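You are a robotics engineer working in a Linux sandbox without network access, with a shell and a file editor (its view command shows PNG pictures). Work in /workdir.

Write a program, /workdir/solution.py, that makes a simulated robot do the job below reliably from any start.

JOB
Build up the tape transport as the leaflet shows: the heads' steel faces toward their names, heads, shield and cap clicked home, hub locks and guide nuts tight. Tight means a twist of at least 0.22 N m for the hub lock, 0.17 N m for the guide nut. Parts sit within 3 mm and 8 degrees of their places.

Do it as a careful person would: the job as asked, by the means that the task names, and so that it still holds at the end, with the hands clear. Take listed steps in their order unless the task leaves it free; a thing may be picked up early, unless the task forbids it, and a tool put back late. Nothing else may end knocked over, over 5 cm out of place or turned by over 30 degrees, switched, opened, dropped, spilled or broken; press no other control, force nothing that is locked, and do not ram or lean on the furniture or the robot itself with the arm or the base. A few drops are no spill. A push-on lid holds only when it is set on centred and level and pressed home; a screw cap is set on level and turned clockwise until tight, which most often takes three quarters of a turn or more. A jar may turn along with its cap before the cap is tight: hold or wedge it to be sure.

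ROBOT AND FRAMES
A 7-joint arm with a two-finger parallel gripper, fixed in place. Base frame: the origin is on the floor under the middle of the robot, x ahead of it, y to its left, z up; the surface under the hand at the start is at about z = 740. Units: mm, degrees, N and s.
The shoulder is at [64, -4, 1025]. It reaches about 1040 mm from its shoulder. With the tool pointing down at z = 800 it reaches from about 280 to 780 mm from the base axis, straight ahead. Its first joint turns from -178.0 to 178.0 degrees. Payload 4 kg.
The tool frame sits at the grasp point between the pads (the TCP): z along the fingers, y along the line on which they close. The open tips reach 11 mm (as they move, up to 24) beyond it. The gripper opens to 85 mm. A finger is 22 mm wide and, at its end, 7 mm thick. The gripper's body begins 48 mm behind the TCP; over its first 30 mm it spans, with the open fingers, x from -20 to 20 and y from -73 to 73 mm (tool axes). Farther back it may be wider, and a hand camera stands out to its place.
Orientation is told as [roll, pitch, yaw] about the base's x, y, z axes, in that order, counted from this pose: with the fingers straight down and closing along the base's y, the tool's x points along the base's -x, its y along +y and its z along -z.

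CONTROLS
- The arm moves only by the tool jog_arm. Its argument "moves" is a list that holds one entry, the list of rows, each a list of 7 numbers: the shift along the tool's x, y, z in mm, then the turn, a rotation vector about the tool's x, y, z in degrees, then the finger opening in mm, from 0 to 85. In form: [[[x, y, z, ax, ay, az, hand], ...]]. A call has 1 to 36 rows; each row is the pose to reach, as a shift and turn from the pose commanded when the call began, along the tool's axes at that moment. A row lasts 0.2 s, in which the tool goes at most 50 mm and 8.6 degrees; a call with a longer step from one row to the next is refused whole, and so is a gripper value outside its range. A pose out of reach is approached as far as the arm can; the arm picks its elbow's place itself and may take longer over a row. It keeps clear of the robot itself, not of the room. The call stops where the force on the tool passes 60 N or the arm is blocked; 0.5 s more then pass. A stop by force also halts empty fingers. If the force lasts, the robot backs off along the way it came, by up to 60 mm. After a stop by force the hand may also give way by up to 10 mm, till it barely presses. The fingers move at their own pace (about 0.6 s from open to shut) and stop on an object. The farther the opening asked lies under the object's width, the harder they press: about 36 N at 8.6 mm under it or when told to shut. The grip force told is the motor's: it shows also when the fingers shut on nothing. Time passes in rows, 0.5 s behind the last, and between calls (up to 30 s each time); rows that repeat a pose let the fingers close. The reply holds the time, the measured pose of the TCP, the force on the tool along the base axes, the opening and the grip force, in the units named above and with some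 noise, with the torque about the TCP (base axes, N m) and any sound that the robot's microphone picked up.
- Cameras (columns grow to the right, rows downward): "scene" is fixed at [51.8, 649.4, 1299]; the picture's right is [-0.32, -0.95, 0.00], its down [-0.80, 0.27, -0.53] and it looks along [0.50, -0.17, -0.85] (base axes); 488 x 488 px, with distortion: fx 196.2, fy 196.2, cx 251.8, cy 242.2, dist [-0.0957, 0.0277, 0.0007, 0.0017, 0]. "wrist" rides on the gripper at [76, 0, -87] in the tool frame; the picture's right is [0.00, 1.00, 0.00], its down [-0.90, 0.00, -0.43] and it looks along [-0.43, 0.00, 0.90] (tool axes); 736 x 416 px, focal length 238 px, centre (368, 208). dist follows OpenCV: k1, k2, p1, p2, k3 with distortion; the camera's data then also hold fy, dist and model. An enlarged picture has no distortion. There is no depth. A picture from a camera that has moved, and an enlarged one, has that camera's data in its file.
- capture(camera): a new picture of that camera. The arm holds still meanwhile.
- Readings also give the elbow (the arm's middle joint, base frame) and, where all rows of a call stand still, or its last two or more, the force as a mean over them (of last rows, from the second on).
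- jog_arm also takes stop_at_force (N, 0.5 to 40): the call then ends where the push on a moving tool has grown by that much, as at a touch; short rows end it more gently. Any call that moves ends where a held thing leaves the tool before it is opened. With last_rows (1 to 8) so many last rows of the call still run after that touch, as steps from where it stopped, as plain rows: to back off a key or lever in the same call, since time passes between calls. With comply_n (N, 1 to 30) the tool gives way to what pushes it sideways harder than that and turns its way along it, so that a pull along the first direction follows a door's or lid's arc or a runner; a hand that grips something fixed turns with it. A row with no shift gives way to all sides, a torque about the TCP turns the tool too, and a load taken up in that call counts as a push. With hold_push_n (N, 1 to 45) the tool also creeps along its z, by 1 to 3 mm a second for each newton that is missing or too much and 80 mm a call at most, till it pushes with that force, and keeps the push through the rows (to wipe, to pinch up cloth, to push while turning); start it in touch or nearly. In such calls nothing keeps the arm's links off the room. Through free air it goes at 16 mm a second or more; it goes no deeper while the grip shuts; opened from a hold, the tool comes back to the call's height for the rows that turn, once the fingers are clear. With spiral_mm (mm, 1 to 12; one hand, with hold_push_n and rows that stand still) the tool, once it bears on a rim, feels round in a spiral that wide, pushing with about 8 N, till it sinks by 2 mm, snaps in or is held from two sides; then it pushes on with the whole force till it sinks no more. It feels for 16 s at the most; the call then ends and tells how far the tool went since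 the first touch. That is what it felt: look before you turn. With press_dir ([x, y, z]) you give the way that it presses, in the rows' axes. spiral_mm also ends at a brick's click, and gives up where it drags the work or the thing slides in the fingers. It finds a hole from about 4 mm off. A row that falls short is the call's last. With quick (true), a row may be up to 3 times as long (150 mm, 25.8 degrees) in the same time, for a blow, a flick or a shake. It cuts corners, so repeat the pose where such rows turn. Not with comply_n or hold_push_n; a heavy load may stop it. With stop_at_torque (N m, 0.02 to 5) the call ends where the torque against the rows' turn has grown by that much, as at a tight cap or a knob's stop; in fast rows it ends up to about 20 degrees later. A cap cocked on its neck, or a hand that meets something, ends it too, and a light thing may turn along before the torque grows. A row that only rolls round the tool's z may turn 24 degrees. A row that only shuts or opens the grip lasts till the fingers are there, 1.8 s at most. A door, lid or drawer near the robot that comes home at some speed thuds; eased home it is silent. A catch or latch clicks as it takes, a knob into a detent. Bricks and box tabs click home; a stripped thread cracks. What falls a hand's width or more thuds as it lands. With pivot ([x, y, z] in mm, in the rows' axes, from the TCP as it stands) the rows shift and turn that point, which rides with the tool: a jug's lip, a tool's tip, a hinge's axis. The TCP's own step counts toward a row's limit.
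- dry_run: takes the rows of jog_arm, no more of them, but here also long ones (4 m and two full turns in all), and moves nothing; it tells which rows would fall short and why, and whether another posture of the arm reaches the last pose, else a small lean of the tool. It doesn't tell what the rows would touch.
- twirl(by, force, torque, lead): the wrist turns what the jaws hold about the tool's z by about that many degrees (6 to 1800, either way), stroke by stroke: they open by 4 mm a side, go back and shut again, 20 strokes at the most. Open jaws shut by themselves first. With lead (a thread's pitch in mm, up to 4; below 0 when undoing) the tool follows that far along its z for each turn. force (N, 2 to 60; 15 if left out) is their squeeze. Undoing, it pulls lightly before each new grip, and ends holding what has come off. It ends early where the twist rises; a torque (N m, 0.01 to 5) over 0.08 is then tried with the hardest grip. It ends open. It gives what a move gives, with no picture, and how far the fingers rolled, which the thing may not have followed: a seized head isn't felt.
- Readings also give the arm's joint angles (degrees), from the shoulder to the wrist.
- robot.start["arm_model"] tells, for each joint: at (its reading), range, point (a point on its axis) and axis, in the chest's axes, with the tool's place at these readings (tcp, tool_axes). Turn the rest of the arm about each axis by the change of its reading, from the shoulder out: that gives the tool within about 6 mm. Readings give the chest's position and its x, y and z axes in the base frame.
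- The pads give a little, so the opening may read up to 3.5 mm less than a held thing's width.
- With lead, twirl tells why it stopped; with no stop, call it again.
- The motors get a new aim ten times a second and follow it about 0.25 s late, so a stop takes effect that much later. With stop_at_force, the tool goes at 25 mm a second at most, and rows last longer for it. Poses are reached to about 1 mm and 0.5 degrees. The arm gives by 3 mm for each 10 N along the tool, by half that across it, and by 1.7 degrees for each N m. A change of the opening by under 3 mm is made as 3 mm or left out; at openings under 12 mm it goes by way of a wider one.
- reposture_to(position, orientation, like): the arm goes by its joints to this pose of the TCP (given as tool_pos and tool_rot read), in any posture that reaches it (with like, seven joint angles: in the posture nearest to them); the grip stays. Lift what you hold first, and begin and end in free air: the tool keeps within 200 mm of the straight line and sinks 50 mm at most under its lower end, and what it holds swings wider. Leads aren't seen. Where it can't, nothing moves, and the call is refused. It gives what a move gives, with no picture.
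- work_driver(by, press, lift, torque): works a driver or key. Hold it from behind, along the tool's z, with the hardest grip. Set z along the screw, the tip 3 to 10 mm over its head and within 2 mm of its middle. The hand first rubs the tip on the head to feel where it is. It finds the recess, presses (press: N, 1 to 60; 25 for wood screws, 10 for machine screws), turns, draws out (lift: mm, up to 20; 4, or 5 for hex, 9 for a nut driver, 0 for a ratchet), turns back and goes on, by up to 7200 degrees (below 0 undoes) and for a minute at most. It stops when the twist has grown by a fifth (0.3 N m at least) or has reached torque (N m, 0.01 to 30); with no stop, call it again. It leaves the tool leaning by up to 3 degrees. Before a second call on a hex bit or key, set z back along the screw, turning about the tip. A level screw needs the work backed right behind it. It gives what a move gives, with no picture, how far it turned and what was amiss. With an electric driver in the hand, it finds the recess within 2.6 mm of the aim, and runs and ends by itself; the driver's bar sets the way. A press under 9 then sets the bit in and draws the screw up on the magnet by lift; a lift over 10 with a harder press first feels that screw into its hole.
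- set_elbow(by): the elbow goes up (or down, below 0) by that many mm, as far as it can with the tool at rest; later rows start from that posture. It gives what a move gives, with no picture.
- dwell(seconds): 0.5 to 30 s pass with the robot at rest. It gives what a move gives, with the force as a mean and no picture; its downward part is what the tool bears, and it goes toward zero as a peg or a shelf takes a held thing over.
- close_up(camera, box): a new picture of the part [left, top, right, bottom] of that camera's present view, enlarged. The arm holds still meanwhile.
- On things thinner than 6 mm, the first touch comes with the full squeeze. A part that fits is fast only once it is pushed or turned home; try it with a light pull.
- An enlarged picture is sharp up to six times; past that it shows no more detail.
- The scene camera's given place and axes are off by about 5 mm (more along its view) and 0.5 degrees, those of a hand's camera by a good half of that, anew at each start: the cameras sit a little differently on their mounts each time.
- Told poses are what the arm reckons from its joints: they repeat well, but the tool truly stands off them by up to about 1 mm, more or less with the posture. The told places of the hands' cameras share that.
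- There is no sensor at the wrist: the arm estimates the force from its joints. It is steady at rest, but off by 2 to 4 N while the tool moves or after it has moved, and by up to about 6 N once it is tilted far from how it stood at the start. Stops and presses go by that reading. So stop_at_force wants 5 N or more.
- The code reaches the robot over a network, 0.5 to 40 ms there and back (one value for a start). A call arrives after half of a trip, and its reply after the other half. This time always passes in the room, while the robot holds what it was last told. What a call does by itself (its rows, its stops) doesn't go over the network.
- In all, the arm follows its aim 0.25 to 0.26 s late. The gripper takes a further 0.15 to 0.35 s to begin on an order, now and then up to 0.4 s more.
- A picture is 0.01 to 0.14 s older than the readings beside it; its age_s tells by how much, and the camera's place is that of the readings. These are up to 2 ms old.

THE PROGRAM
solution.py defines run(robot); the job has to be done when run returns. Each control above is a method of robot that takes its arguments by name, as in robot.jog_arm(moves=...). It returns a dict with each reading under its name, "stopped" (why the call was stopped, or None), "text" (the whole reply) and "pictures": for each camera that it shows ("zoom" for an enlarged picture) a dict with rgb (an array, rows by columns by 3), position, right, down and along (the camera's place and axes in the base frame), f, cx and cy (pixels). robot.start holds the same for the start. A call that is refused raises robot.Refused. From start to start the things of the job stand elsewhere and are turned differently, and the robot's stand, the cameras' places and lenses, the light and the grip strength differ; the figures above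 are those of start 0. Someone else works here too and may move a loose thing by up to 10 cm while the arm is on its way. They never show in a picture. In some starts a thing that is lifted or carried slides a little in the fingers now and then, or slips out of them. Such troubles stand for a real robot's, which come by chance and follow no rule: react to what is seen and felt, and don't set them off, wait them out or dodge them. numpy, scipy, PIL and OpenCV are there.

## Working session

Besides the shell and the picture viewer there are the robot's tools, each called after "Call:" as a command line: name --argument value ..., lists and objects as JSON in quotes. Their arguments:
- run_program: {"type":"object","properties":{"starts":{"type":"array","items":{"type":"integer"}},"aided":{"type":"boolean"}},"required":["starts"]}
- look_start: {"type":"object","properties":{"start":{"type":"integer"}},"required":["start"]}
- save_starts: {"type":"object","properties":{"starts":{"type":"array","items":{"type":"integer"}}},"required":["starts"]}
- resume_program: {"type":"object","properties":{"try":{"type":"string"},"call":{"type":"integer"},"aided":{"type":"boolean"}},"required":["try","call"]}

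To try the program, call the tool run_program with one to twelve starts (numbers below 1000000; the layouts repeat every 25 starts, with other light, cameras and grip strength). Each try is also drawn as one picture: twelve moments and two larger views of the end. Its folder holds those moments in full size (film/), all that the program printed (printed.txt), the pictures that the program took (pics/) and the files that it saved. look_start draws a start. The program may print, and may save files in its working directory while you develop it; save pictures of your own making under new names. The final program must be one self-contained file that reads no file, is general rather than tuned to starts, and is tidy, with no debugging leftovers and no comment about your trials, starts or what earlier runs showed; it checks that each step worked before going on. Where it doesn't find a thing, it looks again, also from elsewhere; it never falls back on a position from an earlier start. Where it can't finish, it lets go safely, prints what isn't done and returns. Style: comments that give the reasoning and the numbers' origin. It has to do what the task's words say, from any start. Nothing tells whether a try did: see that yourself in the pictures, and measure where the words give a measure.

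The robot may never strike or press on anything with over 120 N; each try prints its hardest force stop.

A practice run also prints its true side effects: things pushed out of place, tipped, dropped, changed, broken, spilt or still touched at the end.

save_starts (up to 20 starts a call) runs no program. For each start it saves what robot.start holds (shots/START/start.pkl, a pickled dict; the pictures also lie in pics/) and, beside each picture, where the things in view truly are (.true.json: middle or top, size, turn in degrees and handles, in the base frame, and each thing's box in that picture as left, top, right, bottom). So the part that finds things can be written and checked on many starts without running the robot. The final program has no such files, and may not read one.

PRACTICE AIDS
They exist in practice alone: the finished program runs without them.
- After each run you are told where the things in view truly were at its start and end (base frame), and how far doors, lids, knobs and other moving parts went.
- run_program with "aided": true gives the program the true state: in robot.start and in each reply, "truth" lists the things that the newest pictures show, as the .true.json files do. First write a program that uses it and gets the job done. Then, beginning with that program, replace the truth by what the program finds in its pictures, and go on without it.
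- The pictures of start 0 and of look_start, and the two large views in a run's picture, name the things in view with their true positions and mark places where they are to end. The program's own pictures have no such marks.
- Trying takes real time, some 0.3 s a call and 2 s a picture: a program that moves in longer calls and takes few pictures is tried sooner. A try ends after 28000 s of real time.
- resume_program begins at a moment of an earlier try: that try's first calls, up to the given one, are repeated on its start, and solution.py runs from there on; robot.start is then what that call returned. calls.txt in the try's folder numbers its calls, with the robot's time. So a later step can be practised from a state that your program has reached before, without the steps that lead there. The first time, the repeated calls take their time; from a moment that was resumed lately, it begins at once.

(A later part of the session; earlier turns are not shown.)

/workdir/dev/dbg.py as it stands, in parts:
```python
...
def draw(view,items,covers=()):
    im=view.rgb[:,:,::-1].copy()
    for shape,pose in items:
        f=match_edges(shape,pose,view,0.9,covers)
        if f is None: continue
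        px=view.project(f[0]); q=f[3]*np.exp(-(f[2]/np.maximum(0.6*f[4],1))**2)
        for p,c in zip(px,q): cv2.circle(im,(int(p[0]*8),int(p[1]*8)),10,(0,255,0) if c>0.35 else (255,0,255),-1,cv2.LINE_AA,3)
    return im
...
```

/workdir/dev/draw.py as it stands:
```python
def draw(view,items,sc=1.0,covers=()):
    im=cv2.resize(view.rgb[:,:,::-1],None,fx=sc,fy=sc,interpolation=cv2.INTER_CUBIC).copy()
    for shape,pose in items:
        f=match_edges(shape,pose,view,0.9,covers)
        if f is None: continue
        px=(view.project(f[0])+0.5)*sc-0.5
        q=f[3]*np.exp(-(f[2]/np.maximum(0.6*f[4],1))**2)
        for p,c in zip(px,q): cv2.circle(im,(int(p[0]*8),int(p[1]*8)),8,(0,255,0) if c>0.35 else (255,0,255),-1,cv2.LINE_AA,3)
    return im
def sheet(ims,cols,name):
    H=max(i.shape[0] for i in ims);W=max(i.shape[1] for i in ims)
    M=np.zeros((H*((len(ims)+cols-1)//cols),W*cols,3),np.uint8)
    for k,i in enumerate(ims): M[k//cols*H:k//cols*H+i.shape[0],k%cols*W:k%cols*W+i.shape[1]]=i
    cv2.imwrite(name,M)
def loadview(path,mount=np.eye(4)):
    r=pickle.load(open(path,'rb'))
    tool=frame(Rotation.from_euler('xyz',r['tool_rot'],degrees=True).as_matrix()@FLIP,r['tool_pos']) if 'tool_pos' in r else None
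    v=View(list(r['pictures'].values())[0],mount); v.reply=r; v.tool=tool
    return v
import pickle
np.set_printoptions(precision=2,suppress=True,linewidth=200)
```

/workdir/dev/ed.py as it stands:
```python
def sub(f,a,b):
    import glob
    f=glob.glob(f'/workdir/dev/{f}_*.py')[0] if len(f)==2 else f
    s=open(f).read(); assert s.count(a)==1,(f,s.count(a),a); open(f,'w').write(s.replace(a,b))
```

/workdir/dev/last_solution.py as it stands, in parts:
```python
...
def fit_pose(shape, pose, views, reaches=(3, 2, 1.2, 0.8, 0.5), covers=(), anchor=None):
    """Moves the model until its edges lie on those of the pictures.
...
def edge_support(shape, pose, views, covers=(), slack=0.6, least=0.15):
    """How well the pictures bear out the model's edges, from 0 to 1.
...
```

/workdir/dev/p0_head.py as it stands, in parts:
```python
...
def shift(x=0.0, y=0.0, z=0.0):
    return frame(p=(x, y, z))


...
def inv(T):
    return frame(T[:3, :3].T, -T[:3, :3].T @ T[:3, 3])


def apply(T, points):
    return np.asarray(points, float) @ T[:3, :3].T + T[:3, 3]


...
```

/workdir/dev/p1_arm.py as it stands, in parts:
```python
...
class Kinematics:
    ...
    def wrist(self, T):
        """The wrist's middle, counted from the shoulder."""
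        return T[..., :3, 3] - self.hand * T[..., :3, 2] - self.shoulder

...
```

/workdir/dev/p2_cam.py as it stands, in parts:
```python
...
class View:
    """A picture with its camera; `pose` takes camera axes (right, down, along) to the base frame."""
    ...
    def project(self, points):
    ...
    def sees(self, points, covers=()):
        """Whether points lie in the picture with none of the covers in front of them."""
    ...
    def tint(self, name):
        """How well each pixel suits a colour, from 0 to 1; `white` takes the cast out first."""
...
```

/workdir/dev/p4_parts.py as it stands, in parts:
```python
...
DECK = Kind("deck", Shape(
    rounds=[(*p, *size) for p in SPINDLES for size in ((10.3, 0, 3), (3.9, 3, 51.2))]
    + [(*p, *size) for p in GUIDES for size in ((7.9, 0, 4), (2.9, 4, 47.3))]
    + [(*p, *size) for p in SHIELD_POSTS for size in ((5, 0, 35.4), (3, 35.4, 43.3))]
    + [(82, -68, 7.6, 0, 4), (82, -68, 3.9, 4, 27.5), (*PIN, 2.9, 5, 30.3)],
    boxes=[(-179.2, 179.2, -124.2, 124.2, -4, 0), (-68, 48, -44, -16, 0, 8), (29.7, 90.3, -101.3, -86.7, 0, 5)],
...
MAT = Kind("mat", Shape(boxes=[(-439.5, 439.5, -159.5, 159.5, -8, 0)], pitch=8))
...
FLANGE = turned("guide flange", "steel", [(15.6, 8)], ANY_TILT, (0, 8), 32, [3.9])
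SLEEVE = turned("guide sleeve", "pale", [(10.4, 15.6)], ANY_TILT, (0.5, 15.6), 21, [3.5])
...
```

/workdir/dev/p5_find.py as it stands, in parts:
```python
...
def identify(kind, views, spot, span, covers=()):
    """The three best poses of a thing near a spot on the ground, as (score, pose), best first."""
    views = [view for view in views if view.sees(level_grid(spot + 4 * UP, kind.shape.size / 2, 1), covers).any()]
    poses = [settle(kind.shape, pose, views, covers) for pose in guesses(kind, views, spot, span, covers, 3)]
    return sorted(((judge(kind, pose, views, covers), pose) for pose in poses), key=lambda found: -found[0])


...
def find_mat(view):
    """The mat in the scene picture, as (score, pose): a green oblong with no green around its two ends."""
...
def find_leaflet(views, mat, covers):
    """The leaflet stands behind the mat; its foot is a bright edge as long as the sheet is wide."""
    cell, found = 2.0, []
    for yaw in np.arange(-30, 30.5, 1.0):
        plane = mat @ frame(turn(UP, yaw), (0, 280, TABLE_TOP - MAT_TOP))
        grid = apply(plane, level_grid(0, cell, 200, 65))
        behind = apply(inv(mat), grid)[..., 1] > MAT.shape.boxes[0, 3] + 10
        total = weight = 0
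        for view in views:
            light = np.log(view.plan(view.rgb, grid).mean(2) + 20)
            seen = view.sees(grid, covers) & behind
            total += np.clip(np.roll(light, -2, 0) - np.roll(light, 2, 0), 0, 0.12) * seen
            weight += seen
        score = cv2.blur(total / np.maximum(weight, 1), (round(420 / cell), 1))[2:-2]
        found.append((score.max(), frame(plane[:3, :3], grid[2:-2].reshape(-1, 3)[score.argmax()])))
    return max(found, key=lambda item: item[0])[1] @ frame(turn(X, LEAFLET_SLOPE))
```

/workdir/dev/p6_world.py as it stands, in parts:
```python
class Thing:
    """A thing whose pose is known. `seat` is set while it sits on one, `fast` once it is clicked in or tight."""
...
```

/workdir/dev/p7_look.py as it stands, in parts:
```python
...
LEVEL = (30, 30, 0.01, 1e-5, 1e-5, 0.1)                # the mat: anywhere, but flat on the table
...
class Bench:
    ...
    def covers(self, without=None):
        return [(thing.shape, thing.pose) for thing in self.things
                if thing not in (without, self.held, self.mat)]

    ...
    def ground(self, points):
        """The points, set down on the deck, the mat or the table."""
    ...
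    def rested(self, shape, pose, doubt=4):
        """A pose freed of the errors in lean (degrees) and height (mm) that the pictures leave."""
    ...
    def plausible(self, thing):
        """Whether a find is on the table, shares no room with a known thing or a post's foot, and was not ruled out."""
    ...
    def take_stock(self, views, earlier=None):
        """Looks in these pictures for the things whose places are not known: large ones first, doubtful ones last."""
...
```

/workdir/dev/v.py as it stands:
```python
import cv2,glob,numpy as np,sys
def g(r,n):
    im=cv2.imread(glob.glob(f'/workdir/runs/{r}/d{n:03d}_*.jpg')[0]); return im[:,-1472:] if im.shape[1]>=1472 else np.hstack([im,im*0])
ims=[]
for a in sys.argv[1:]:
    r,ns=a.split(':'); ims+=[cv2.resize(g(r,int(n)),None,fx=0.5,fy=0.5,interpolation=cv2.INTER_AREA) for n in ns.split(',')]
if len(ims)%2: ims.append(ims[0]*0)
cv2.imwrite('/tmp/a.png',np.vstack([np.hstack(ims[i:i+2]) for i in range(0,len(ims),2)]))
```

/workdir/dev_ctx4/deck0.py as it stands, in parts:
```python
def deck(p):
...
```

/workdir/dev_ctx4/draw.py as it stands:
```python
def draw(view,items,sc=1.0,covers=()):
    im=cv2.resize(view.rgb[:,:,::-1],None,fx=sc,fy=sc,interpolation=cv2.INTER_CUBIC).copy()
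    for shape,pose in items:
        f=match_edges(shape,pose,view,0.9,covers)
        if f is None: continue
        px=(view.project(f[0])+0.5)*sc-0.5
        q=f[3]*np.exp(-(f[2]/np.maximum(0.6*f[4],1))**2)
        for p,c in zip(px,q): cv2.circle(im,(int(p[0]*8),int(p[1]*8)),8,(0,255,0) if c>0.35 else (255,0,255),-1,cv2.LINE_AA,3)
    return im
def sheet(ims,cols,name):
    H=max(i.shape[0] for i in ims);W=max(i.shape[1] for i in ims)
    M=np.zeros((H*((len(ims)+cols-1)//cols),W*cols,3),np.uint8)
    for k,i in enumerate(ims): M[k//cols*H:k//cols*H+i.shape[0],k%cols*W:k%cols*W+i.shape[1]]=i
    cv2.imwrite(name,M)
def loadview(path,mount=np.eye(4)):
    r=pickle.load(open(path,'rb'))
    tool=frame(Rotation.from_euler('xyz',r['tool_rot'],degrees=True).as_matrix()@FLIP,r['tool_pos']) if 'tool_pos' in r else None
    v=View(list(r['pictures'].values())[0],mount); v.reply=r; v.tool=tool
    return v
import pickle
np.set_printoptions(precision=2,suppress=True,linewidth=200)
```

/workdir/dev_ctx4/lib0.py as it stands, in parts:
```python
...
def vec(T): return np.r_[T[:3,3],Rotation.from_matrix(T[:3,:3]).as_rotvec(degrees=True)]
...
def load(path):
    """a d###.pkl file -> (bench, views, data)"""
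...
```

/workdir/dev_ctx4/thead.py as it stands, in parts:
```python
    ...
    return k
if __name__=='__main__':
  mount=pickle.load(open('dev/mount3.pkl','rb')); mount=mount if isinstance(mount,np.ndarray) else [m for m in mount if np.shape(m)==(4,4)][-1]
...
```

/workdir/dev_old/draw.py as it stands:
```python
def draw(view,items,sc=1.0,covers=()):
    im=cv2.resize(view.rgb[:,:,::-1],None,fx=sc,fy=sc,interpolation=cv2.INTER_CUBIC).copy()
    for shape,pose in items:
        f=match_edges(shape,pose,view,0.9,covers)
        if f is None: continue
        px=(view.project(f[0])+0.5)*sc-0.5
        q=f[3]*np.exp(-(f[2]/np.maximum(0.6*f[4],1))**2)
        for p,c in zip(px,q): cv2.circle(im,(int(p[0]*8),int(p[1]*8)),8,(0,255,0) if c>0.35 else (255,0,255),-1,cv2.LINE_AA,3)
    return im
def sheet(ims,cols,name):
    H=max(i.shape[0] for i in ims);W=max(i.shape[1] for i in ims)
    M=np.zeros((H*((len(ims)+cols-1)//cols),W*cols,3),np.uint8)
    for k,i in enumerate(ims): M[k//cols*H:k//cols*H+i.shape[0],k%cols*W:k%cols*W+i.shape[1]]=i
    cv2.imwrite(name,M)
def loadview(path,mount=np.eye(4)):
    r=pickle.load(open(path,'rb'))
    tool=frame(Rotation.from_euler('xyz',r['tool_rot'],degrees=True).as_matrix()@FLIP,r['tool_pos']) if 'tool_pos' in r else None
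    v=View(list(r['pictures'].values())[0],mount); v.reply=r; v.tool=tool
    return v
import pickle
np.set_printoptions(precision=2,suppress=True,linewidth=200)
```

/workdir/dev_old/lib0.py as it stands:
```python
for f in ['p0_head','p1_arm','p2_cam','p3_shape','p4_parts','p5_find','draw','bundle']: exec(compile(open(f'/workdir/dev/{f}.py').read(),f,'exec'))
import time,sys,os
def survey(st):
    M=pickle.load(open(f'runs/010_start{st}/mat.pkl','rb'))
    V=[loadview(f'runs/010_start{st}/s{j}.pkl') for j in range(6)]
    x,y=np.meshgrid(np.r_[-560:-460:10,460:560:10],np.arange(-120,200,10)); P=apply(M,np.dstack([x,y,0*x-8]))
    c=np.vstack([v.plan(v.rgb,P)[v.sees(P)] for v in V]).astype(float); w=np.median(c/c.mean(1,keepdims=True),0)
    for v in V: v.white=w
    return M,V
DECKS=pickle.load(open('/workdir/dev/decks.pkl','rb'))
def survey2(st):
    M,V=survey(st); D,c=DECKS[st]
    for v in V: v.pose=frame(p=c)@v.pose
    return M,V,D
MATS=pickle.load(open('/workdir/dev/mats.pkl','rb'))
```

View /tmp/a.png

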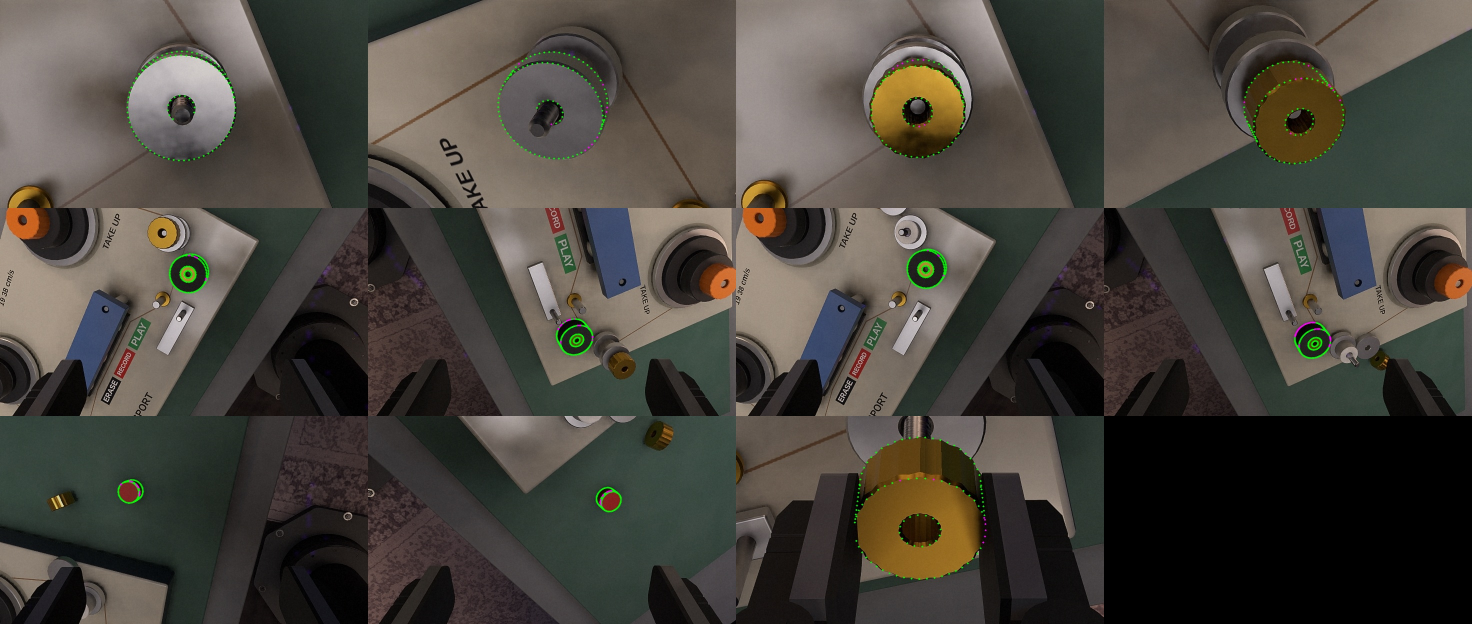

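```bash
cd /workdir; for s in 52 58; do python3 dev/s.py 054_start$s | sed -n '/shield/,$p' | cut -c1-150 | head -24; grep nudged runs/054_start$s/log.txt | head -5 | cut -c1-150; done; python3 dev/s.py 054_start55 | sed -n '/TESTDROP guide sleeve/,$p' | grep -v SETBACK| cut -c1-150 | head -50
```

```text
    TESTDROP shield 8 12 [450.52 314.41 870.58]
   SETBACK the shield slipped out t=936 call=414 F=[ 1.2 -2.8 -1.7] w=25.2 the held thing left the tool [450.4 314.3 869.9]
   v.23(0.1,-0.7,7.6)
   SETBACK the shield is not on its seat t=944 call=420 F=[ 1.2 -0.5 -2.2] w=85.3 [428.4 306.2 905.6]
075 shi i0.57 MV35 up0.00
    nudge shield c=10.3 tips [ 0. 0. 10.54] stroke [ 24.75 -24.75 0. ]
    nudged [ 23.99 -24.02 4.99] [1.4, 0.8, -2.2] None
   SETBACK the shield had to be pushed free t=979 call=429 F=[ 1.4 0.8 -2.2] w=0.0 [492.8 272.4 841.2]
    search; lacking {} d076_search
077 shi i0.76/0.45
    nudge shield c=17.4 tips [ 22.66 -22.66 2.41] stroke [-30.41 30.41 0. ]
    nudged [-30.91 30.69 0.46] [0.7, -2.1, 0.3] None
   SETBACK the shield had to be pushed free t=1024 call=442 F=[ 0.7 -2.1 0.3] w=0.0 [475.2 289.7 821. ]
    search; lacking {} d078_search
079 shi i0.74/0.38
    nudge shield c=18.0 tips [ 0. 0. -0.49] stroke [ 24.75 -24.75 0. ]
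    nudged [ 24.34 -25.56 4.73] [-0.9, -0.6, -1.1] None
   SETBACK the shield had to be pushed free t=1084 call=455 F=[-0.9 -0.6 -1.1] w=0.0 [499.7 264.9 819. ]
    search; lacking {} d080_search
081 shi i0.73/0.37
    nudge shield c=19.0 tips [ 0. 0. -0.42] stroke [ 24.75 -24.75 0. ]
    nudged [ 24.69 -24.56 5.25] [0.1, -0.9, -1.9] None
   SETBACK the shield had to be pushed free t=1143 call=468 F=[ 0.1 -0.9 -1.9] w=0.0 [503.8 263.1 819.2]
    search; lacking {} d082_search
  nudged [ 23.99 -24.02   4.99] [1.4, 0.8, -2.2] None
  nudged [-30.91  30.69   0.46] [0.7, -2.1, 0.3] None
  nudged [ 24.34 -25.56   4.73] [-0.9, -0.6, -1.1] None
  nudged [ 24.69 -24.56   5.25] [0.1, -0.9, -1.9] None
  nudged [ 24.52 -25.07   3.91] [0.2, 0.1, -0.8] None
    TESTDROP shield 9 14 [466.92 254.75 874.42]
   SETBACK the shield slipped out t=1291 call=504 F=[ 1.9 0.6 -1.1] w=25.1 the held thing left the tool [466.8 255.1 874.5]
   v.19(-0.3,1.3,4.3)
   SETBACK the shield is not on its seat t=1301 call=510 F=[ 1.5 2.4 -0.4] w=85.1 [445.3 248.9 910.4]
088 shi i0.08/0.06 MV36 up0.08
   SETBACK the shield is not where it was t=1310 call=515 F=[ 0.6 1.2 -0.8] w=85.1 [473.6 252.5 913.6]
    search; lacking {} d089_search
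090 shi i0.82/0.42 up0.87
    nudge shield c=17.2 tips [26.66 26.66 5.6 ] stroke [-30.41 -30.41 0. ]
    nudged [-30.63 -29.72 0.81] [2.0, 1.8, -1.2] None
   SETBACK the shield had to be pushed free t=1371 call=530 F=[ 2. 1.8 -1.2] w=0.0 [523.4 257.2 832.2]
    search; lacking {} d091_search
092 shi i0.81
    nudge shield c=21.1 tips [29.09 29.09 -2.07] stroke [-30.41 -30.41 0. ]
    nudged [-18.62 -14.65 5.74] [2.2, 2.8, -1.8] stopped in row 11: the force on the tool changed by as much as was asked; the commanded pose now lies
   SETBACK the shield had to be pushed free t=1428 call=543 F=[ 2.2 2.8 -1.8] w=0.0 stopped in row 11: the force on the tool changed by as much as was
    search; lacking {} d093_search
094 shi i0.74
    nudge shield c=18.0 tips [ 0. 0. -1.98] stroke [24.75 24.75 0. ]
    nudged [23.94 22.96 7.66] [-1.9, -2.8, 5.9] None
   SETBACK the shield had to be pushed free t=1486 call=556 F=[-1.9 -2.8 5.9] w=0.0 [539.1 274. 823.8]
    search; lacking {} d095_search
096 shi i0.77
    nudge shield c=19.6 tips [23.79 23.79 -2.14] stroke [-30.41 -30.41 0. ]
  nudged [-30.63 -29.72   0.81] [2.0, 1.8, -1.2] None
  nudged [-18.62 -14.65   5.74] [2.2, 2.8, -1.8] stopped in row 11: the force on the tool changed by as much as was asked; the commanded pose now lies
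  nudged [23.94 22.96  7.66] [-1.9, -2.8, 5.9] None
  nudged [-11.57 -10.55   4.  ] [2.4, 3.6, -0.6] stopped in row 8: the force on the tool changed by as much as was asked; the commanded pose now lies 
  nudged [23.96 24.49  4.9 ] [0.8, 1.9, -1.4] None
    TESTDROP guide sleeve 1 13 [260.34 472.63 871.44]
    search; lacking {} d109_search
110 guisle i0.79 L0/1 h.87 p1.1 v.77(-0.6,0.1,1.4) ok
115 guisle i0.11/0.08 MV22 up0.40
    search; lacking {} d116_search
117 guisle i0.19 up0.32
    search; lacking {} d118_search
119 guisle i0.17/0.11 MV21 up0.00
    search; lacking {} d120_search
121 guisle i0.33/0.22 MV12 up0.32
122 guisle i0.38/0.24 MV12 up0.32
123 guisle i0.34/0.21 MV12 up0.32
    search; lacking {} d124_search
125 guisle i0.19/0.11 MV5 up0.53
    search; lacking {} d126_search
127 guisle i0.21/0.14 MV19 up0.27
    search; lacking {} d128_search
129 guisle i0.08/0.05 up0.63
    search; lacking {} d130_search
131 guisle i0.31/0.16 MV12 up0.25
132 guisle i0.31/0.29 MV12 up0.24
133 guisle i0.31/0.29 MV12 up0.24
    search; lacking {} d134_search
135 guisle i0.20/0.15 MV17 up0.37
    search; lacking {} d136_search
137 guisle i0.14/0.11 MV17 up0.20
    search; lacking {} d138_search
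139 guisle i0.40/0.28 MV21 up0.27
140 guisle i0.41/0.28 MV21 up0.27
141 guisle i0.41/0.28 MV20 up0.27 L45/15 >mat l.13/.12
143 guisle i0.34/0.22 up0.31
144 guisle i0.39/0.25 up0.31
145 guisle i0.34/0.22 up0.31
    search; lacking {} d146_search
147 guisle i0.00 up0.14
    search; lacking {} d148_search
149 guisle i0.24/0.21 MV17 up0.21
    search; lacking {} d150_search
151 guisle i0.29/0.26 MV25 up0.57
    search; lacking {} d152_search
153 guisle i0.33/0.24 MV13 up0.38
154 guisle i0.20/0.18 MV11 up0.42
    search; lacking {} d155_search
156 guisle i0.13/0.13 MV23 up0.00
    search; lacking {'guide sleeve': 1} d157_search
    search; lacking {'guide sleeve': 1} d158_search
    search; lacking {} d159_search
160 guisle i0.12/0.07 MV26 up0.42
    search; lacking {} d161_search
162 guisle i0.14 MV18 up0.36
```

```bash
cd /workdir; python3 dev/v.py 054_start52:75 054_start52:77 054_start52:79 054_start52:83 054_start58:90 054_start58:92 054_start58:96 054_start55:109 054_start55:115 054_start55:116 054_start55:117 054_start55:121
```

```text
(no output)
```

View /tmp/a.png

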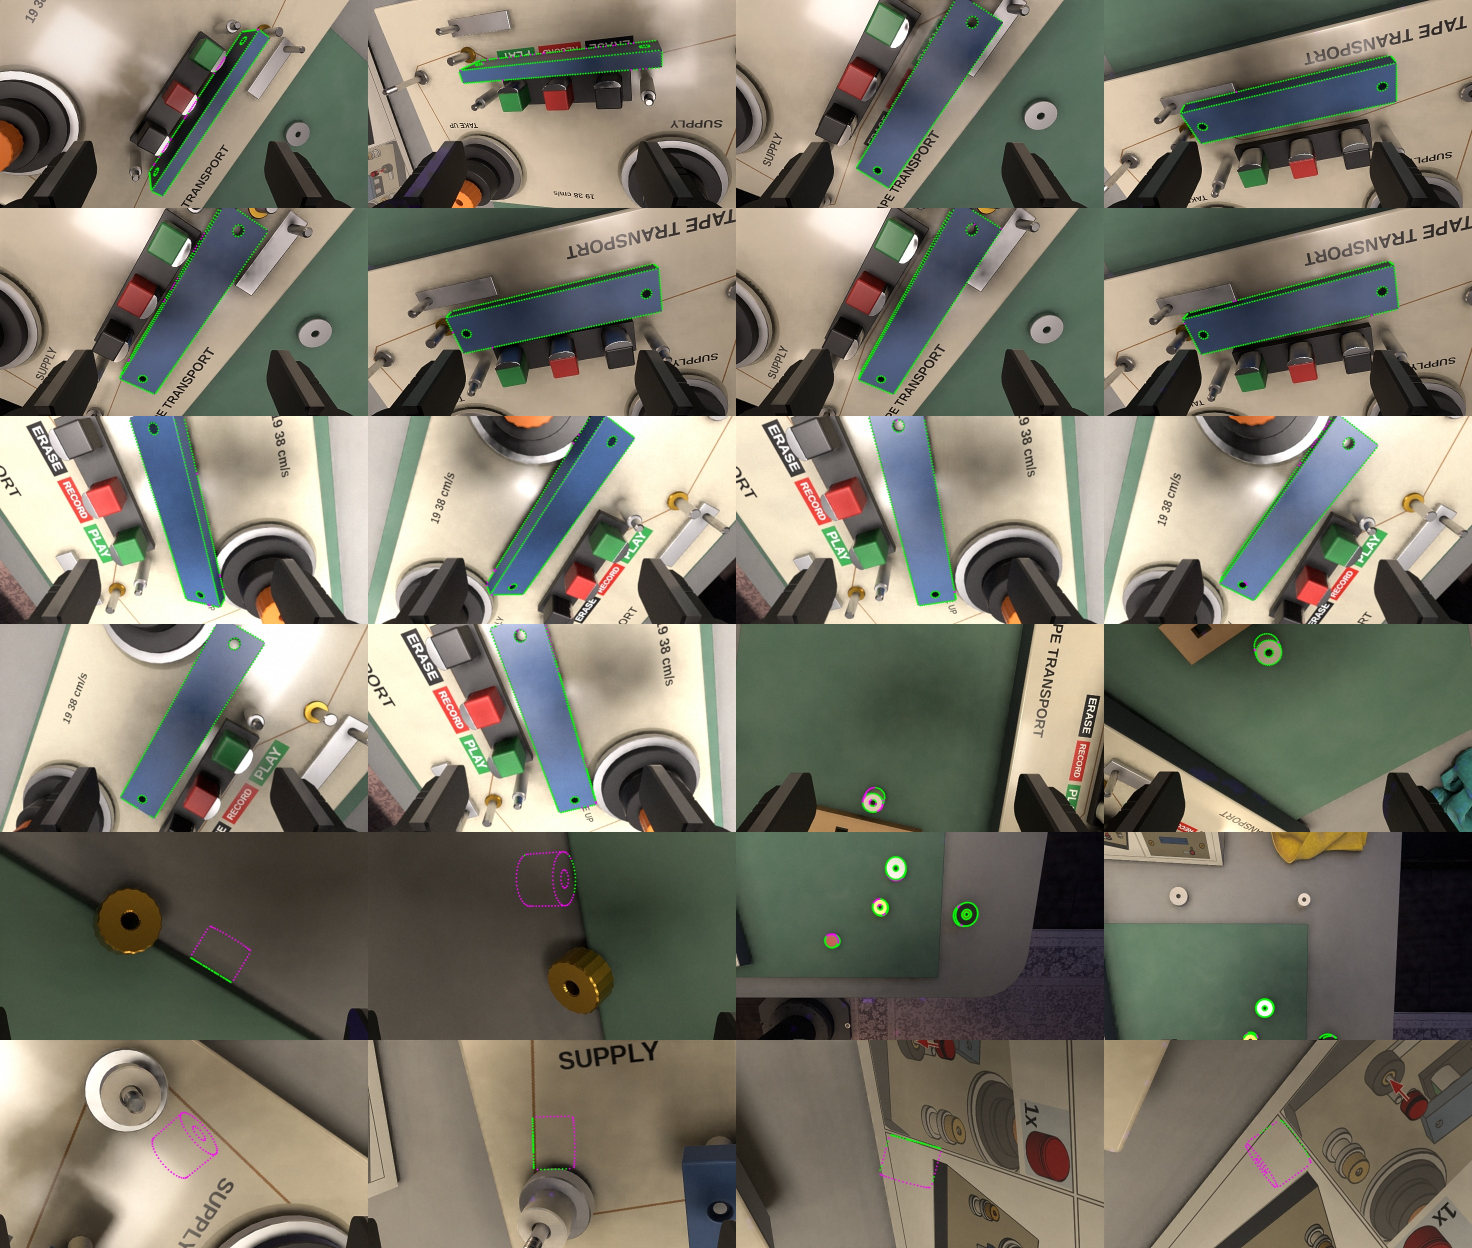

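```bash
cd /workdir; cat > /tmp/t11.py <<'EOF'
exec(open('/workdir/dev/lib0.py').read())
def DEBUG(tag,*a):
    if tag=='cand' and a[0] in (SLEEVE,FLANGE): print(' ',a[0].name,type(a[2]).__name__,a[2].trust,a[3],a[1] and (round(a[1].score,2),a[1].middle,a[1].pose[2,:3]))
b,V,_=load('/workdir/runs/054_start55/d001_survey.pkl'); print(b.white)
b.things=b.things[:3]; b.take_stock(V[:6]); print([(t.kind.name,t.middle,round(t.score,2)) for t in b.things if t.kind in (SLEEVE,FLANGE)])
ims=[]
for k,p in ((SLEEVE,(901,136,748.)),(FLANGE,(754,294,744.))):
    p=np.array(p); print(apply(inv(b.mat.pose),p))
    for v in V:
        if v.sees(p[None])[0]:
            q=v.project(p+(0,6,8)).astype(int); print(v.rgb[q[1],q[0]],v.tint(k.tint)[q[1],q[0]],v.rgb[q[1]+20,q[0]+20],v.tint(k.tint)[q[1]+20,q[0]+20],v.sees(p[None],b.covers())); ims.append(v.rgb[:,:,::-1])
    for s,T in identify(k,V,b.ground(p),12,b.covers()):
        t=Thing(k,b.rested(k.shape,T),s); print(round(s,2),t.middle,T[2,:3],b.plausible(t))
cv2.imwrite('/tmp/a.png',draw(V[5],[(t.shape,t.pose) for t in b.things],1.5))
EOF
python3 /tmp/t11.py
```

```text
[1.08 1.   0.91]
  guide sleeve Chart 1.0 [207.4  439.45 756.01] (np.float64(0.66), array([207.01, 438.26, 756.01]), array([-0., -0.,  1.]))
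  guide sleeve Chart 1.0 [723.25  52.91 756.01] (np.float64(0.22), array([726.73,  48.32, 759.33]), array([-0.28, -0.25,  0.93]))
  guide sleeve Chart 1.0 [213.12 510.15 756.01] (np.float64(0.21), array([215.65, 503.2 , 760.  ]), array([-0.48,  0.  ,  0.88]))
  guide sleeve Chart 1.0 [305.   463.4  756.01] (np.float64(0.22), array([302.17, 460.96, 759.4 ]), array([-0.39, -0.  ,  0.92]))
  guide sleeve Chart 1.0 [184.8  467.75 756.01] (np.float64(0.68), array([184.06, 465.45, 758.55]), array([-0.46, -0.89, -0.  ]))
  guide flange Chart 1.0 [723.25  52.91 756.01] (np.float64(0.78), array([723.19,  52.08, 752.21]), array([-0.,  0.,  1.]))
  guide flange Chart 1.0 [303.59 464.82 756.01] (np.float64(0.71), array([304.12, 464.33, 752.21]), array([-0., -0.,  1.]))
  guide flange Chart 1.0 [214.53 508.74 756.01] (np.float64(0.78), array([215.41, 507.76, 752.21]), array([-0.,  0.,  1.]))
  guide flange Chart 1.0 [571.93  51.63 756.01] (np.float64(0.11), array([572.2 ,  56.36, 752.21]), array([0., 0., 1.]))
  guide flange Chart 1.0 [252.96 787.3  748.  ] (np.float64(0.35), array([260.6 , 796.66, 756.28]), array([-0.88, -0.41,  0.24]))
  guide flange Chart 1.0 [688.28 495.59 748.  ] (np.float64(0.27), array([678.98, 483.68, 752.07]), array([0.54, 0.08, 0.84]))
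  guide flange Chart 1.0 [693.7  221.23 756.01] None
  guide flange Chart 1.0 [ 75.87 424.01 748.  ] (np.float64(0.32), array([ 72.85, 414.79, 756.31]), array([0.67, 0.7 , 0.27]))
  guide flange Chart 1.0 [675.29 197.2  756.01] (0.0, array([662.69, 184.6 , 752.21]), array([0., 0., 1.]))
[('guide sleeve', array([207.01, 438.26, 756.01]), np.float64(0.66)), ('guide sleeve', array([184.06, 465.45, 758.55]), np.float64(0.68)), ('guide flange', array([723.19,  52.08, 752.21]), np.float64(0.78)), ('guide flange', array([304.12, 464.33, 752.21]), np.float64(0.71)), ('guide flange', array([215.41, 507.76, 752.21]), np.float64(0.78)), ('guide flange', array([260.6 , 796.66, 756.28]), np.float64(0.35))]
[430.77 198.5   -0.01]
[237 217 200] 1.0 [112 108 103] 0.72156864 [False]
0.0 [888.4 123.4 748. ] [0. 0. 1.] False
0.0 [888.4  123.4  750.54] [-0.66 -0.75  0.  ] False
0.0 [888.4  123.4  750.54] [0.66 0.75 0.  ] False
[215.1  206.09  -4.01]
[178 166 147] 1.0 [162 152 138] 1.0 [False]
[226 206 185] 1.0 [168 156 144] 1.0 [False]
0.0 [741.4 281.4 744.2] [0. 0. 1.] False
0.0 [741.4  281.4  750.62] [-0.4   0.18  0.9 ] False
0.0 [741.4  281.4  750.63] [-0.33 -0.29  0.9 ] False
```

View /tmp/a.png

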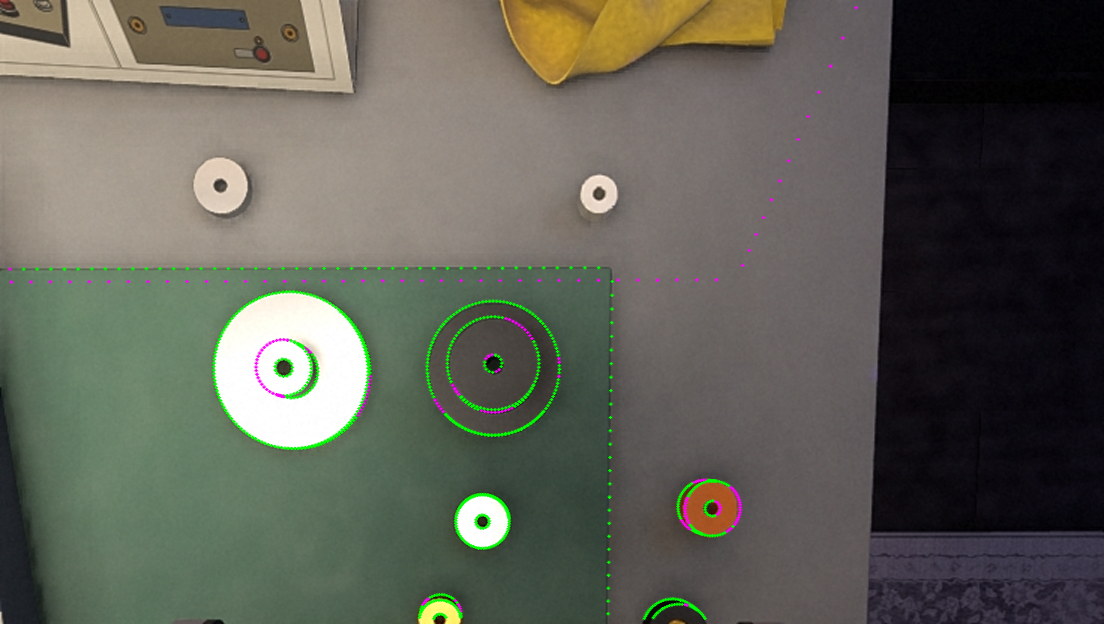

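```bash
cd /workdir; cat > /tmp/t12.py <<'EOF'
exec(open('/workdir/dev/lib0.py').read())
rows={}
for f in sorted(glob.glob('/workdir/runs/*/d00[12]_survey.pkl')):
    S=pickle.load(open(f,'rb'))['state']; mat,deck,leaf=[t[1] for t in S['things'][:3]]
    st=int(f.split('start')[1].split('/')[0]); L=inv(mat)@leaf
    rows.setdefault(st%25,[]).append(f"{f.split('/')[3][:3]}_{st}:({L[0,3]:.0f},{L[1,3]:.0f},{math.degrees(math.atan2(L[1,0],L[0,0])):.0f})")
for k in sorted(rows): print(k,' '.join(rows[k][-7:]))
EOF
python3 /tmp/t12.py; python3 - <<'EOF'
import json
T=json.load(open('/workdir/shots/5/pics/000_scene.true.json'))['things']
print([t for t in T if 'leaf' in json.dumps(t) or 'mat' in t.get('name','')])
EOF
```

```text
0 032_0:(-417,167,-1) 044_0:(-416,167,-1) 051_25:(-65,219,-10) 054_50:(-75,216,-10)
1 034_1:(-38,257,-17) 036_1:(-35,256,-16) 044_1:(-34,256,-16) 051_26:(-39,258,-17) 053_51:(-402,163,-0)
2 034_2:(4,284,-6) 044_2:(2,284,-6) 051_27:(-5,278,-6) 054_52:(-4,283,-7)
3 039_3:(14,202,-4) 044_3:(13,202,-4) 051_28:(16,202,-4) 053_53:(-24,159,-0)
4 040_4:(25,221,-5) 041_4:(22,253,-4) 045_29:(21,254,-4) 053_54:(16,255,-4) 054_79:(23,254,-4)
5 042_5:(82,269,-4) 045_30:(83,268,-3) 051_30:(83,270,-3) 054_55:(294,163,0)
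6 042_6:(55,281,-0) 045_31:(61,280,0) 053_56:(62,276,1) 053_56:(-399,162,-0) 054_81:(-383,160,-0)
7 042_7:(-405,165,1) 045_32:(-25,275,1) 053_57:(2,163,-0) 054_82:(-23,271,1)
8 043_8:(8,284,4) 045_33:(15,283,5) 051_33:(13,282,5) 054_58:(-144,162,-1)
9 043_9:(-79,288,-12) 045_34:(-79,291,-10) 053_59:(-84,293,-12)
10 043_10:(-397,166,-1) 045_35:(-389,168,-2) 049_35:(-25,219,2) 050_35:(-27,218,2) 053_60:(-396,163,0)
11 043_11:(30,279,6) 045_36:(29,283,6) 053_61:(32,288,6)
12 043_12:(-394,165,-0) 045_37:(-43,262,1) 053_62:(-409,165,-1) 054_87:(-46,257,1)
13 022_13:(-59,293,-6) 023_13:(-59,293,-6) 043_13:(-61,290,-7) 045_38:(-63,298,-6) 053_63:(-60,293,-7)
14 044_14:(92,267,13) 045_14:(92,268,13) 051_39:(85,269,13) 054_64:(87,267,13)
15 044_15:(91,275,6) 051_40:(91,278,7)
16 044_16:(21,285,10) 051_41:(18,285,10) 053_66:(27,288,10) 054_91:(21,285,10)
17 044_17:(75,290,15) 051_42:(75,289,15)
18 044_18:(24,295,15) 045_18:(24,295,15) 051_43:(19,295,14) 053_68:(-397,158,-1)
19 044_19:(-402,165,0) 051_44:(18,283,-18)
20 052_45:(-45,256,4)
[]
```

```bash
cd /workdir; cat > /tmp/t13.py <<'EOF'
exec(open('/workdir/dev/lib0.py').read())
import multiprocessing as mp
cv2.setNumThreads(1)
def one(f):
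    b,V,D=load(f); V=V[:6]
    for v in V: v.pose=v.told
    mat=find_mat(View(b.robot.start['pictures']['scene']))[1]; cov=[(DECK.shape,b.deck.pose)]
    mats=[fit_pose(MAT.shape, mat @ shift(x, y), V, (14, 9, 5, 3, 1.5), cov, (mat, mat, LEVEL)) for x, y in itertools.product(range(-24, 25, 12), repeat=2)]
    m=max(mats, key=lambda pose: edge_support(MAT.shape, pose, V, cov, slack=1.5))
    e=vec(inv(b.mat.pose)@m); e0=vec(inv(b.mat.pose)@mat)
    L=inv(b.mat.pose)@find_leaflet(V,m,cov)
    st=int(f.split('start')[1].split('/')[0])
    return st%25,f"{f.split('/')[3][:3]}_{st}:({L[0,3]:.0f},{L[1,3]:.0f},{math.degrees(math.atan2(L[1,0],L[0,0])):.0f})"+(f'[m{e[0]:.0f},{e[1]:.0f}]' if np.hypot(*e[:2])>4 else ''),e0
if __name__=='__main__':
    fl=sorted(glob.glob('/workdir/runs/04[3-9]*/d00[12]_survey.pkl')+glob.glob('/workdir/runs/05*/d00[12]_survey.pkl')); rows={}; E=[]
    with mp.Pool(2) as p:
        for k,s,e in p.imap(one,fl): rows.setdefault(k,[]).append(s); E.append(e)
    for k in sorted(rows): print(k,' '.join(rows[k]))
    print(np.abs(E).max(0),np.std(E,0))
EOF
OMP_NUM_THREADS=1 OPENBLAS_NUM_THREADS=1 timeout 570 python3 /tmp/t13.py
```

```text
0 044_0:(-76,223,-11)[m-4,-0] 051_25:(-68,221,-11) 054_50:(-73,217,-11)[m-2,-4]
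1 044_1:(-38,258,-17) 051_26:(-31,259,-17) 053_51:(-18,249,-17)
2 044_2:(1,284,-7)[m5,-0] 051_27:(-4,277,-7) 054_52:(-5,282,-7)
3 044_3:(15,204,-4)[m4,-3] 051_28:(14,201,-4) 053_53:(8,204,-4)[m-4,-3]
4 045_29:(22,254,-4) 053_54:(19,252,-4)[m-4,-2] 054_79:(23,254,-4)
5 045_30:(85,269,-3) 051_30:(85,268,-3) 054_55:(81,271,-3)
6 045_31:(63,278,-0) 053_56:(59,274,0) 053_56:(60,274,-0)[m-0,-6] 054_81:(59,282,-0)
7 045_32:(-23,275,1) 053_57:(-23,279,1) 054_82:(-23,272,1)
8 043_8:(9,285,5) 045_33:(10,283,5) 051_33:(10,283,5) 054_58:(16,284,5)
9 043_9:(9,272,-10) 045_34:(-48,283,-11) 053_59:(-2,278,-10)
10 043_10:(-25,218,2) 045_35:(-25,219,2) 049_35:(-25,219,2) 050_35:(-25,219,2) 053_60:(-29,217,2)
11 043_11:(32,279,6) 045_36:(38,288,6) 053_61:(34,285,6)
12 043_12:(-51,261,2) 045_37:(-43,261,2) 053_62:(-49,261,1) 054_87:(-45,259,1)
13 043_13:(-57,290,-6) 045_38:(34,287,-6)[m0,4] 053_63:(-46,292,-6)
14 044_14:(93,270,13) 045_14:(93,268,13) 051_39:(88,269,13) 054_64:(90,268,14)
15 044_15:(91,275,6)[m2,-4] 051_40:(92,281,7)
16 044_16:(-12,280,10) 051_41:(-3,280,10) 053_66:(28,288,10) 054_91:(6,281,10)
17 044_17:(17,269,16) 051_42:(36,277,16)
18 044_18:(-90,264,15) 045_18:(-87,264,15) 051_43:(-107,262,15) 053_68:(-298,165,0)[m-2,-5]
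19 044_19:(122,247,-18) 051_44:(86,258,-18)
20 052_45:(-43,255,4)
[16.52 16.99  0.01  0.    0.    1.66] [7.56 6.45 0.   0.   0.   0.56]
```

```bash
cd /workdir; ls runs/054_start55/pics | head -12; ls runs/054_start55/pics | wc -l; cat runs/054_start55/pics/*wrist.json | head -c 700; echo; head -12 runs/054_start55/calls.txt
```

```text
000_scene.json
000_scene.png
000_wrist.json
000_wrist.png
001_scene.json
001_scene.png
004_zoom.json
004_zoom.png
006_zoom.json
006_zoom.png
009_zoom.json
009_zoom.png
712
{"position": [176.3, 384.7, 1127.2], "right": [-0.003, 1.0, 0.0005], "down": [0.9022, 0.0025, 0.4313], "along": [0.4313, 0.0018, -0.9022], "f": 237.7, "cx": 368.0, "cy": 208.0, "age_s": 0.025}{"position": [499.0, 330.0, 1168.6], "right": [0.7075, -0.7067, 0.0006], "down": [-0.7047, -0.7055, 0.0763], "along": [-0.0535, -0.0544, -0.9971], "f": 237.7, "cx": 368.0, "cy": 208.0, "age_s": 0.026}{"position": [499.2, 331.2, 1167.0], "right": [0.7102, -0.7042, 0.0002], "down": [-0.7016, -0.7076, 0.0847], "along": [-0.0595, -0.0604, -0.9964], "f": 237.7, "cx": 368.0, "cy": 208.0, "age_s": 0.04}{"position": [499.2, 330.5, 1167.8], "right": [0.7112, -0.703, -0.0009], "down": [-0.7007, -0.709, 0.0803], "
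1 0.0 s capture
2 6.3 s jog_arm
3 6.3 s close_up
4 8.6 s jog_arm
5 8.6 s close_up
6 11.7 s jog_arm
7 11.7 s close_up
8 11.7 s capture
9 14.0 s jog_arm
10 14.0 s close_up
11 17.3 s jog_arm
12 17.3 s close_up
```

```bash
cd /workdir; ls runs/054_start55/pics | grep wrist.png; cat > /tmp/e.py <<'EOF'
exec(open('dev/ed.py').read())
sub('p5',"> MAT.shape.boxes[0, 3] + 10","> MAT.shape.boxes[0, 3] + 20       # the mat's own edge looks much like it")
EOF
python3 /tmp/e.py
cat > /tmp/t13.py <<'EOF'
exec(open('/workdir/dev/lib0.py').read())
import multiprocessing as mp
cv2.setNumThreads(1)
def one(f):
    b,V,D=load(f); V=V[:6]
    for v in V: v.pose=v.told
    w=sorted(glob.glob(os.path.dirname(f)+'/pics/*wrist.json'))
    st=int(f.split('start')[1].split('/')[0])
    if len(w)<2: return st%25,'-'
    W=View(dict(json.load(open(w[1])),rgb=cv2.imread(w[1][:-4]+'png')[:,:,::-1].copy())); W.covers=V[2].covers
    mat=find_mat(View(b.robot.start['pictures']['scene']))[1]; cov=[(DECK.shape,b.deck.pose)]
    mats=[fit_pose(MAT.shape, mat @ shift(x, y), V, (14, 9, 5, 3, 1.5), cov, (mat, mat, LEVEL)) for x, y in itertools.product(range(-24, 25, 12), repeat=2)]
    m=max(mats, key=lambda pose: edge_support(MAT.shape, pose, V, cov, slack=1.5))
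    s=f"{st}:"
    for vs in ([W],[W,*V]):
        L=inv(b.mat.pose)@find_leaflet(vs,m,cov); s+=f"({L[0,3]:.0f},{L[1,3]:.0f},{math.degrees(math.atan2(L[1,0],L[0,0])):.0f})"
    return st%25,s
if __name__=='__main__':
    fl=sorted(glob.glob('/workdir/runs/04[3-9]*/d001_survey.pkl')+glob.glob('/workdir/runs/05*/d001_survey.pkl')); rows={}
    with mp.Pool(2) as p:
        for k,s in p.imap(one,fl): rows.setdefault(k,[]).append(s)
    for k in sorted(rows): print(k,' '.join(rows[k]))
EOF
OMP_NUM_THREADS=1 OPENBLAS_NUM_THREADS=1 timeout 570 python3 /tmp/t13.py
```

```text
000_wrist.png
010_wrist.png
1026_wrist.png
1044_wrist.png
344_wrist.png
697_wrist.png
727_wrist.png
765_wrist.png
784_wrist.png
804_wrist.png
831_wrist.png
858_wrist.png
911_wrist.png
932_wrist.png
950_wrist.png
975_wrist.png
995_wrist.png
```

```bash
cd /workdir; python3 - <<'EOF'
s=open('/tmp/t13.py').read()
a=s.index("    mat=find_mat"); b=s.index('    s=f"{st}:"')
s=s[:a]+"    cov=[(DECK.shape,b.deck.pose)]; m=b.mat.pose@shift(0,-6)\n"+s[b:]
s=s.replace("w=sorted(glob.glob(os.path.dirname(f)+'/pics/*wrist.json'))","w=sorted(glob.glob(os.path.dirname(f)+'/pics/0[01]?_wrist.json'))")
s=s.replace("glob.glob('/workdir/runs/04[3-9]*/d001_survey.pkl')","glob.glob('/workdir/runs/04[34]*/d001_survey.pkl')")
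open('/tmp/t13.py','w').write(s)
EOF
OMP_NUM_THREADS=1 OPENBLAS_NUM_THREADS=1 timeout 570 python3 /tmp/t13.py
```

```text
0 0:(-79,224,-11)(-75,221,-11) 25:(-66,221,-10)(-67,222,-11) 50:(-73,218,-10)(-72,217,-11)
1 1:(-35,259,-16)(-38,258,-17) 26:(-40,261,-17)(-41,262,-17) 51:(-43,258,-17)(-43,258,-17)
2 2:(-1,284,-7)(-1,284,-7) 27:(-5,279,-7)(-5,279,-7) 52:(-5,283,-7)(-5,283,-7)
3 3:(13,205,-4)(15,203,-4) 28:(15,201,-4)(15,201,-4) 53:(4,203,-5)(9,203,-4)
4 54:(17,255,-4)(19,255,-4) 79:(23,258,-4)(23,254,-4)
5 30:(82,270,-4)(86,268,-3) 55:(80,274,-3)(82,272,-3)
6 56:(60,274,0)(58,276,0) 81:(56,284,-0)(58,282,-0)
7 57:(-22,281,2)(-22,280,1) 82:(-22,271,2)(-24,272,1)
8 8:(9,283,4)(11,285,5) 33:(7,283,4)(11,283,5) 58:(15,283,4)(15,283,4)
9 9:(-78,291,-11)(-75,287,-11) 59:(-75,289,-11)(-84,294,-11)
10 10:(-26,219,2)(-24,217,2) 35:(-26,217,2)(-24,219,2) 60:(-29,218,3)(-28,217,2)
11 11:(32,277,6)(32,279,6) 61:(35,284,6)(35,286,6)
12 12:(-52,262,2)(-50,261,1) 62:(-52,261,1)(-50,261,1) -
13 13:(-58,292,-6)(-60,292,-6) 63:(-58,293,-7)(-58,293,-7)
14 14:(92,268,13)(92,268,13) 39:(85,269,13)(95,273,14) 64:(88,268,13)(90,268,14)
15 15:(90,277,7)(93,275,7) 40:(92,278,6)(92,281,7)
16 16:(20,288,10)(30,289,10) 41:(20,286,10)(28,286,11) 66:(26,287,10)(32,288,10) 91:(21,284,10)(26,287,10)
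17 17:(76,292,16)(83,289,16) 42:(75,288,15)(81,289,16)
18 18:(21,294,15)(31,299,15) 43:(19,295,14)(29,298,15) 68:(16,291,15)(24,293,15)
19 19:(19,280,-18)(16,283,-19) 44:(19,280,-18)(18,283,-18)
20 45:(-45,259,4)(-43,257,4)
```

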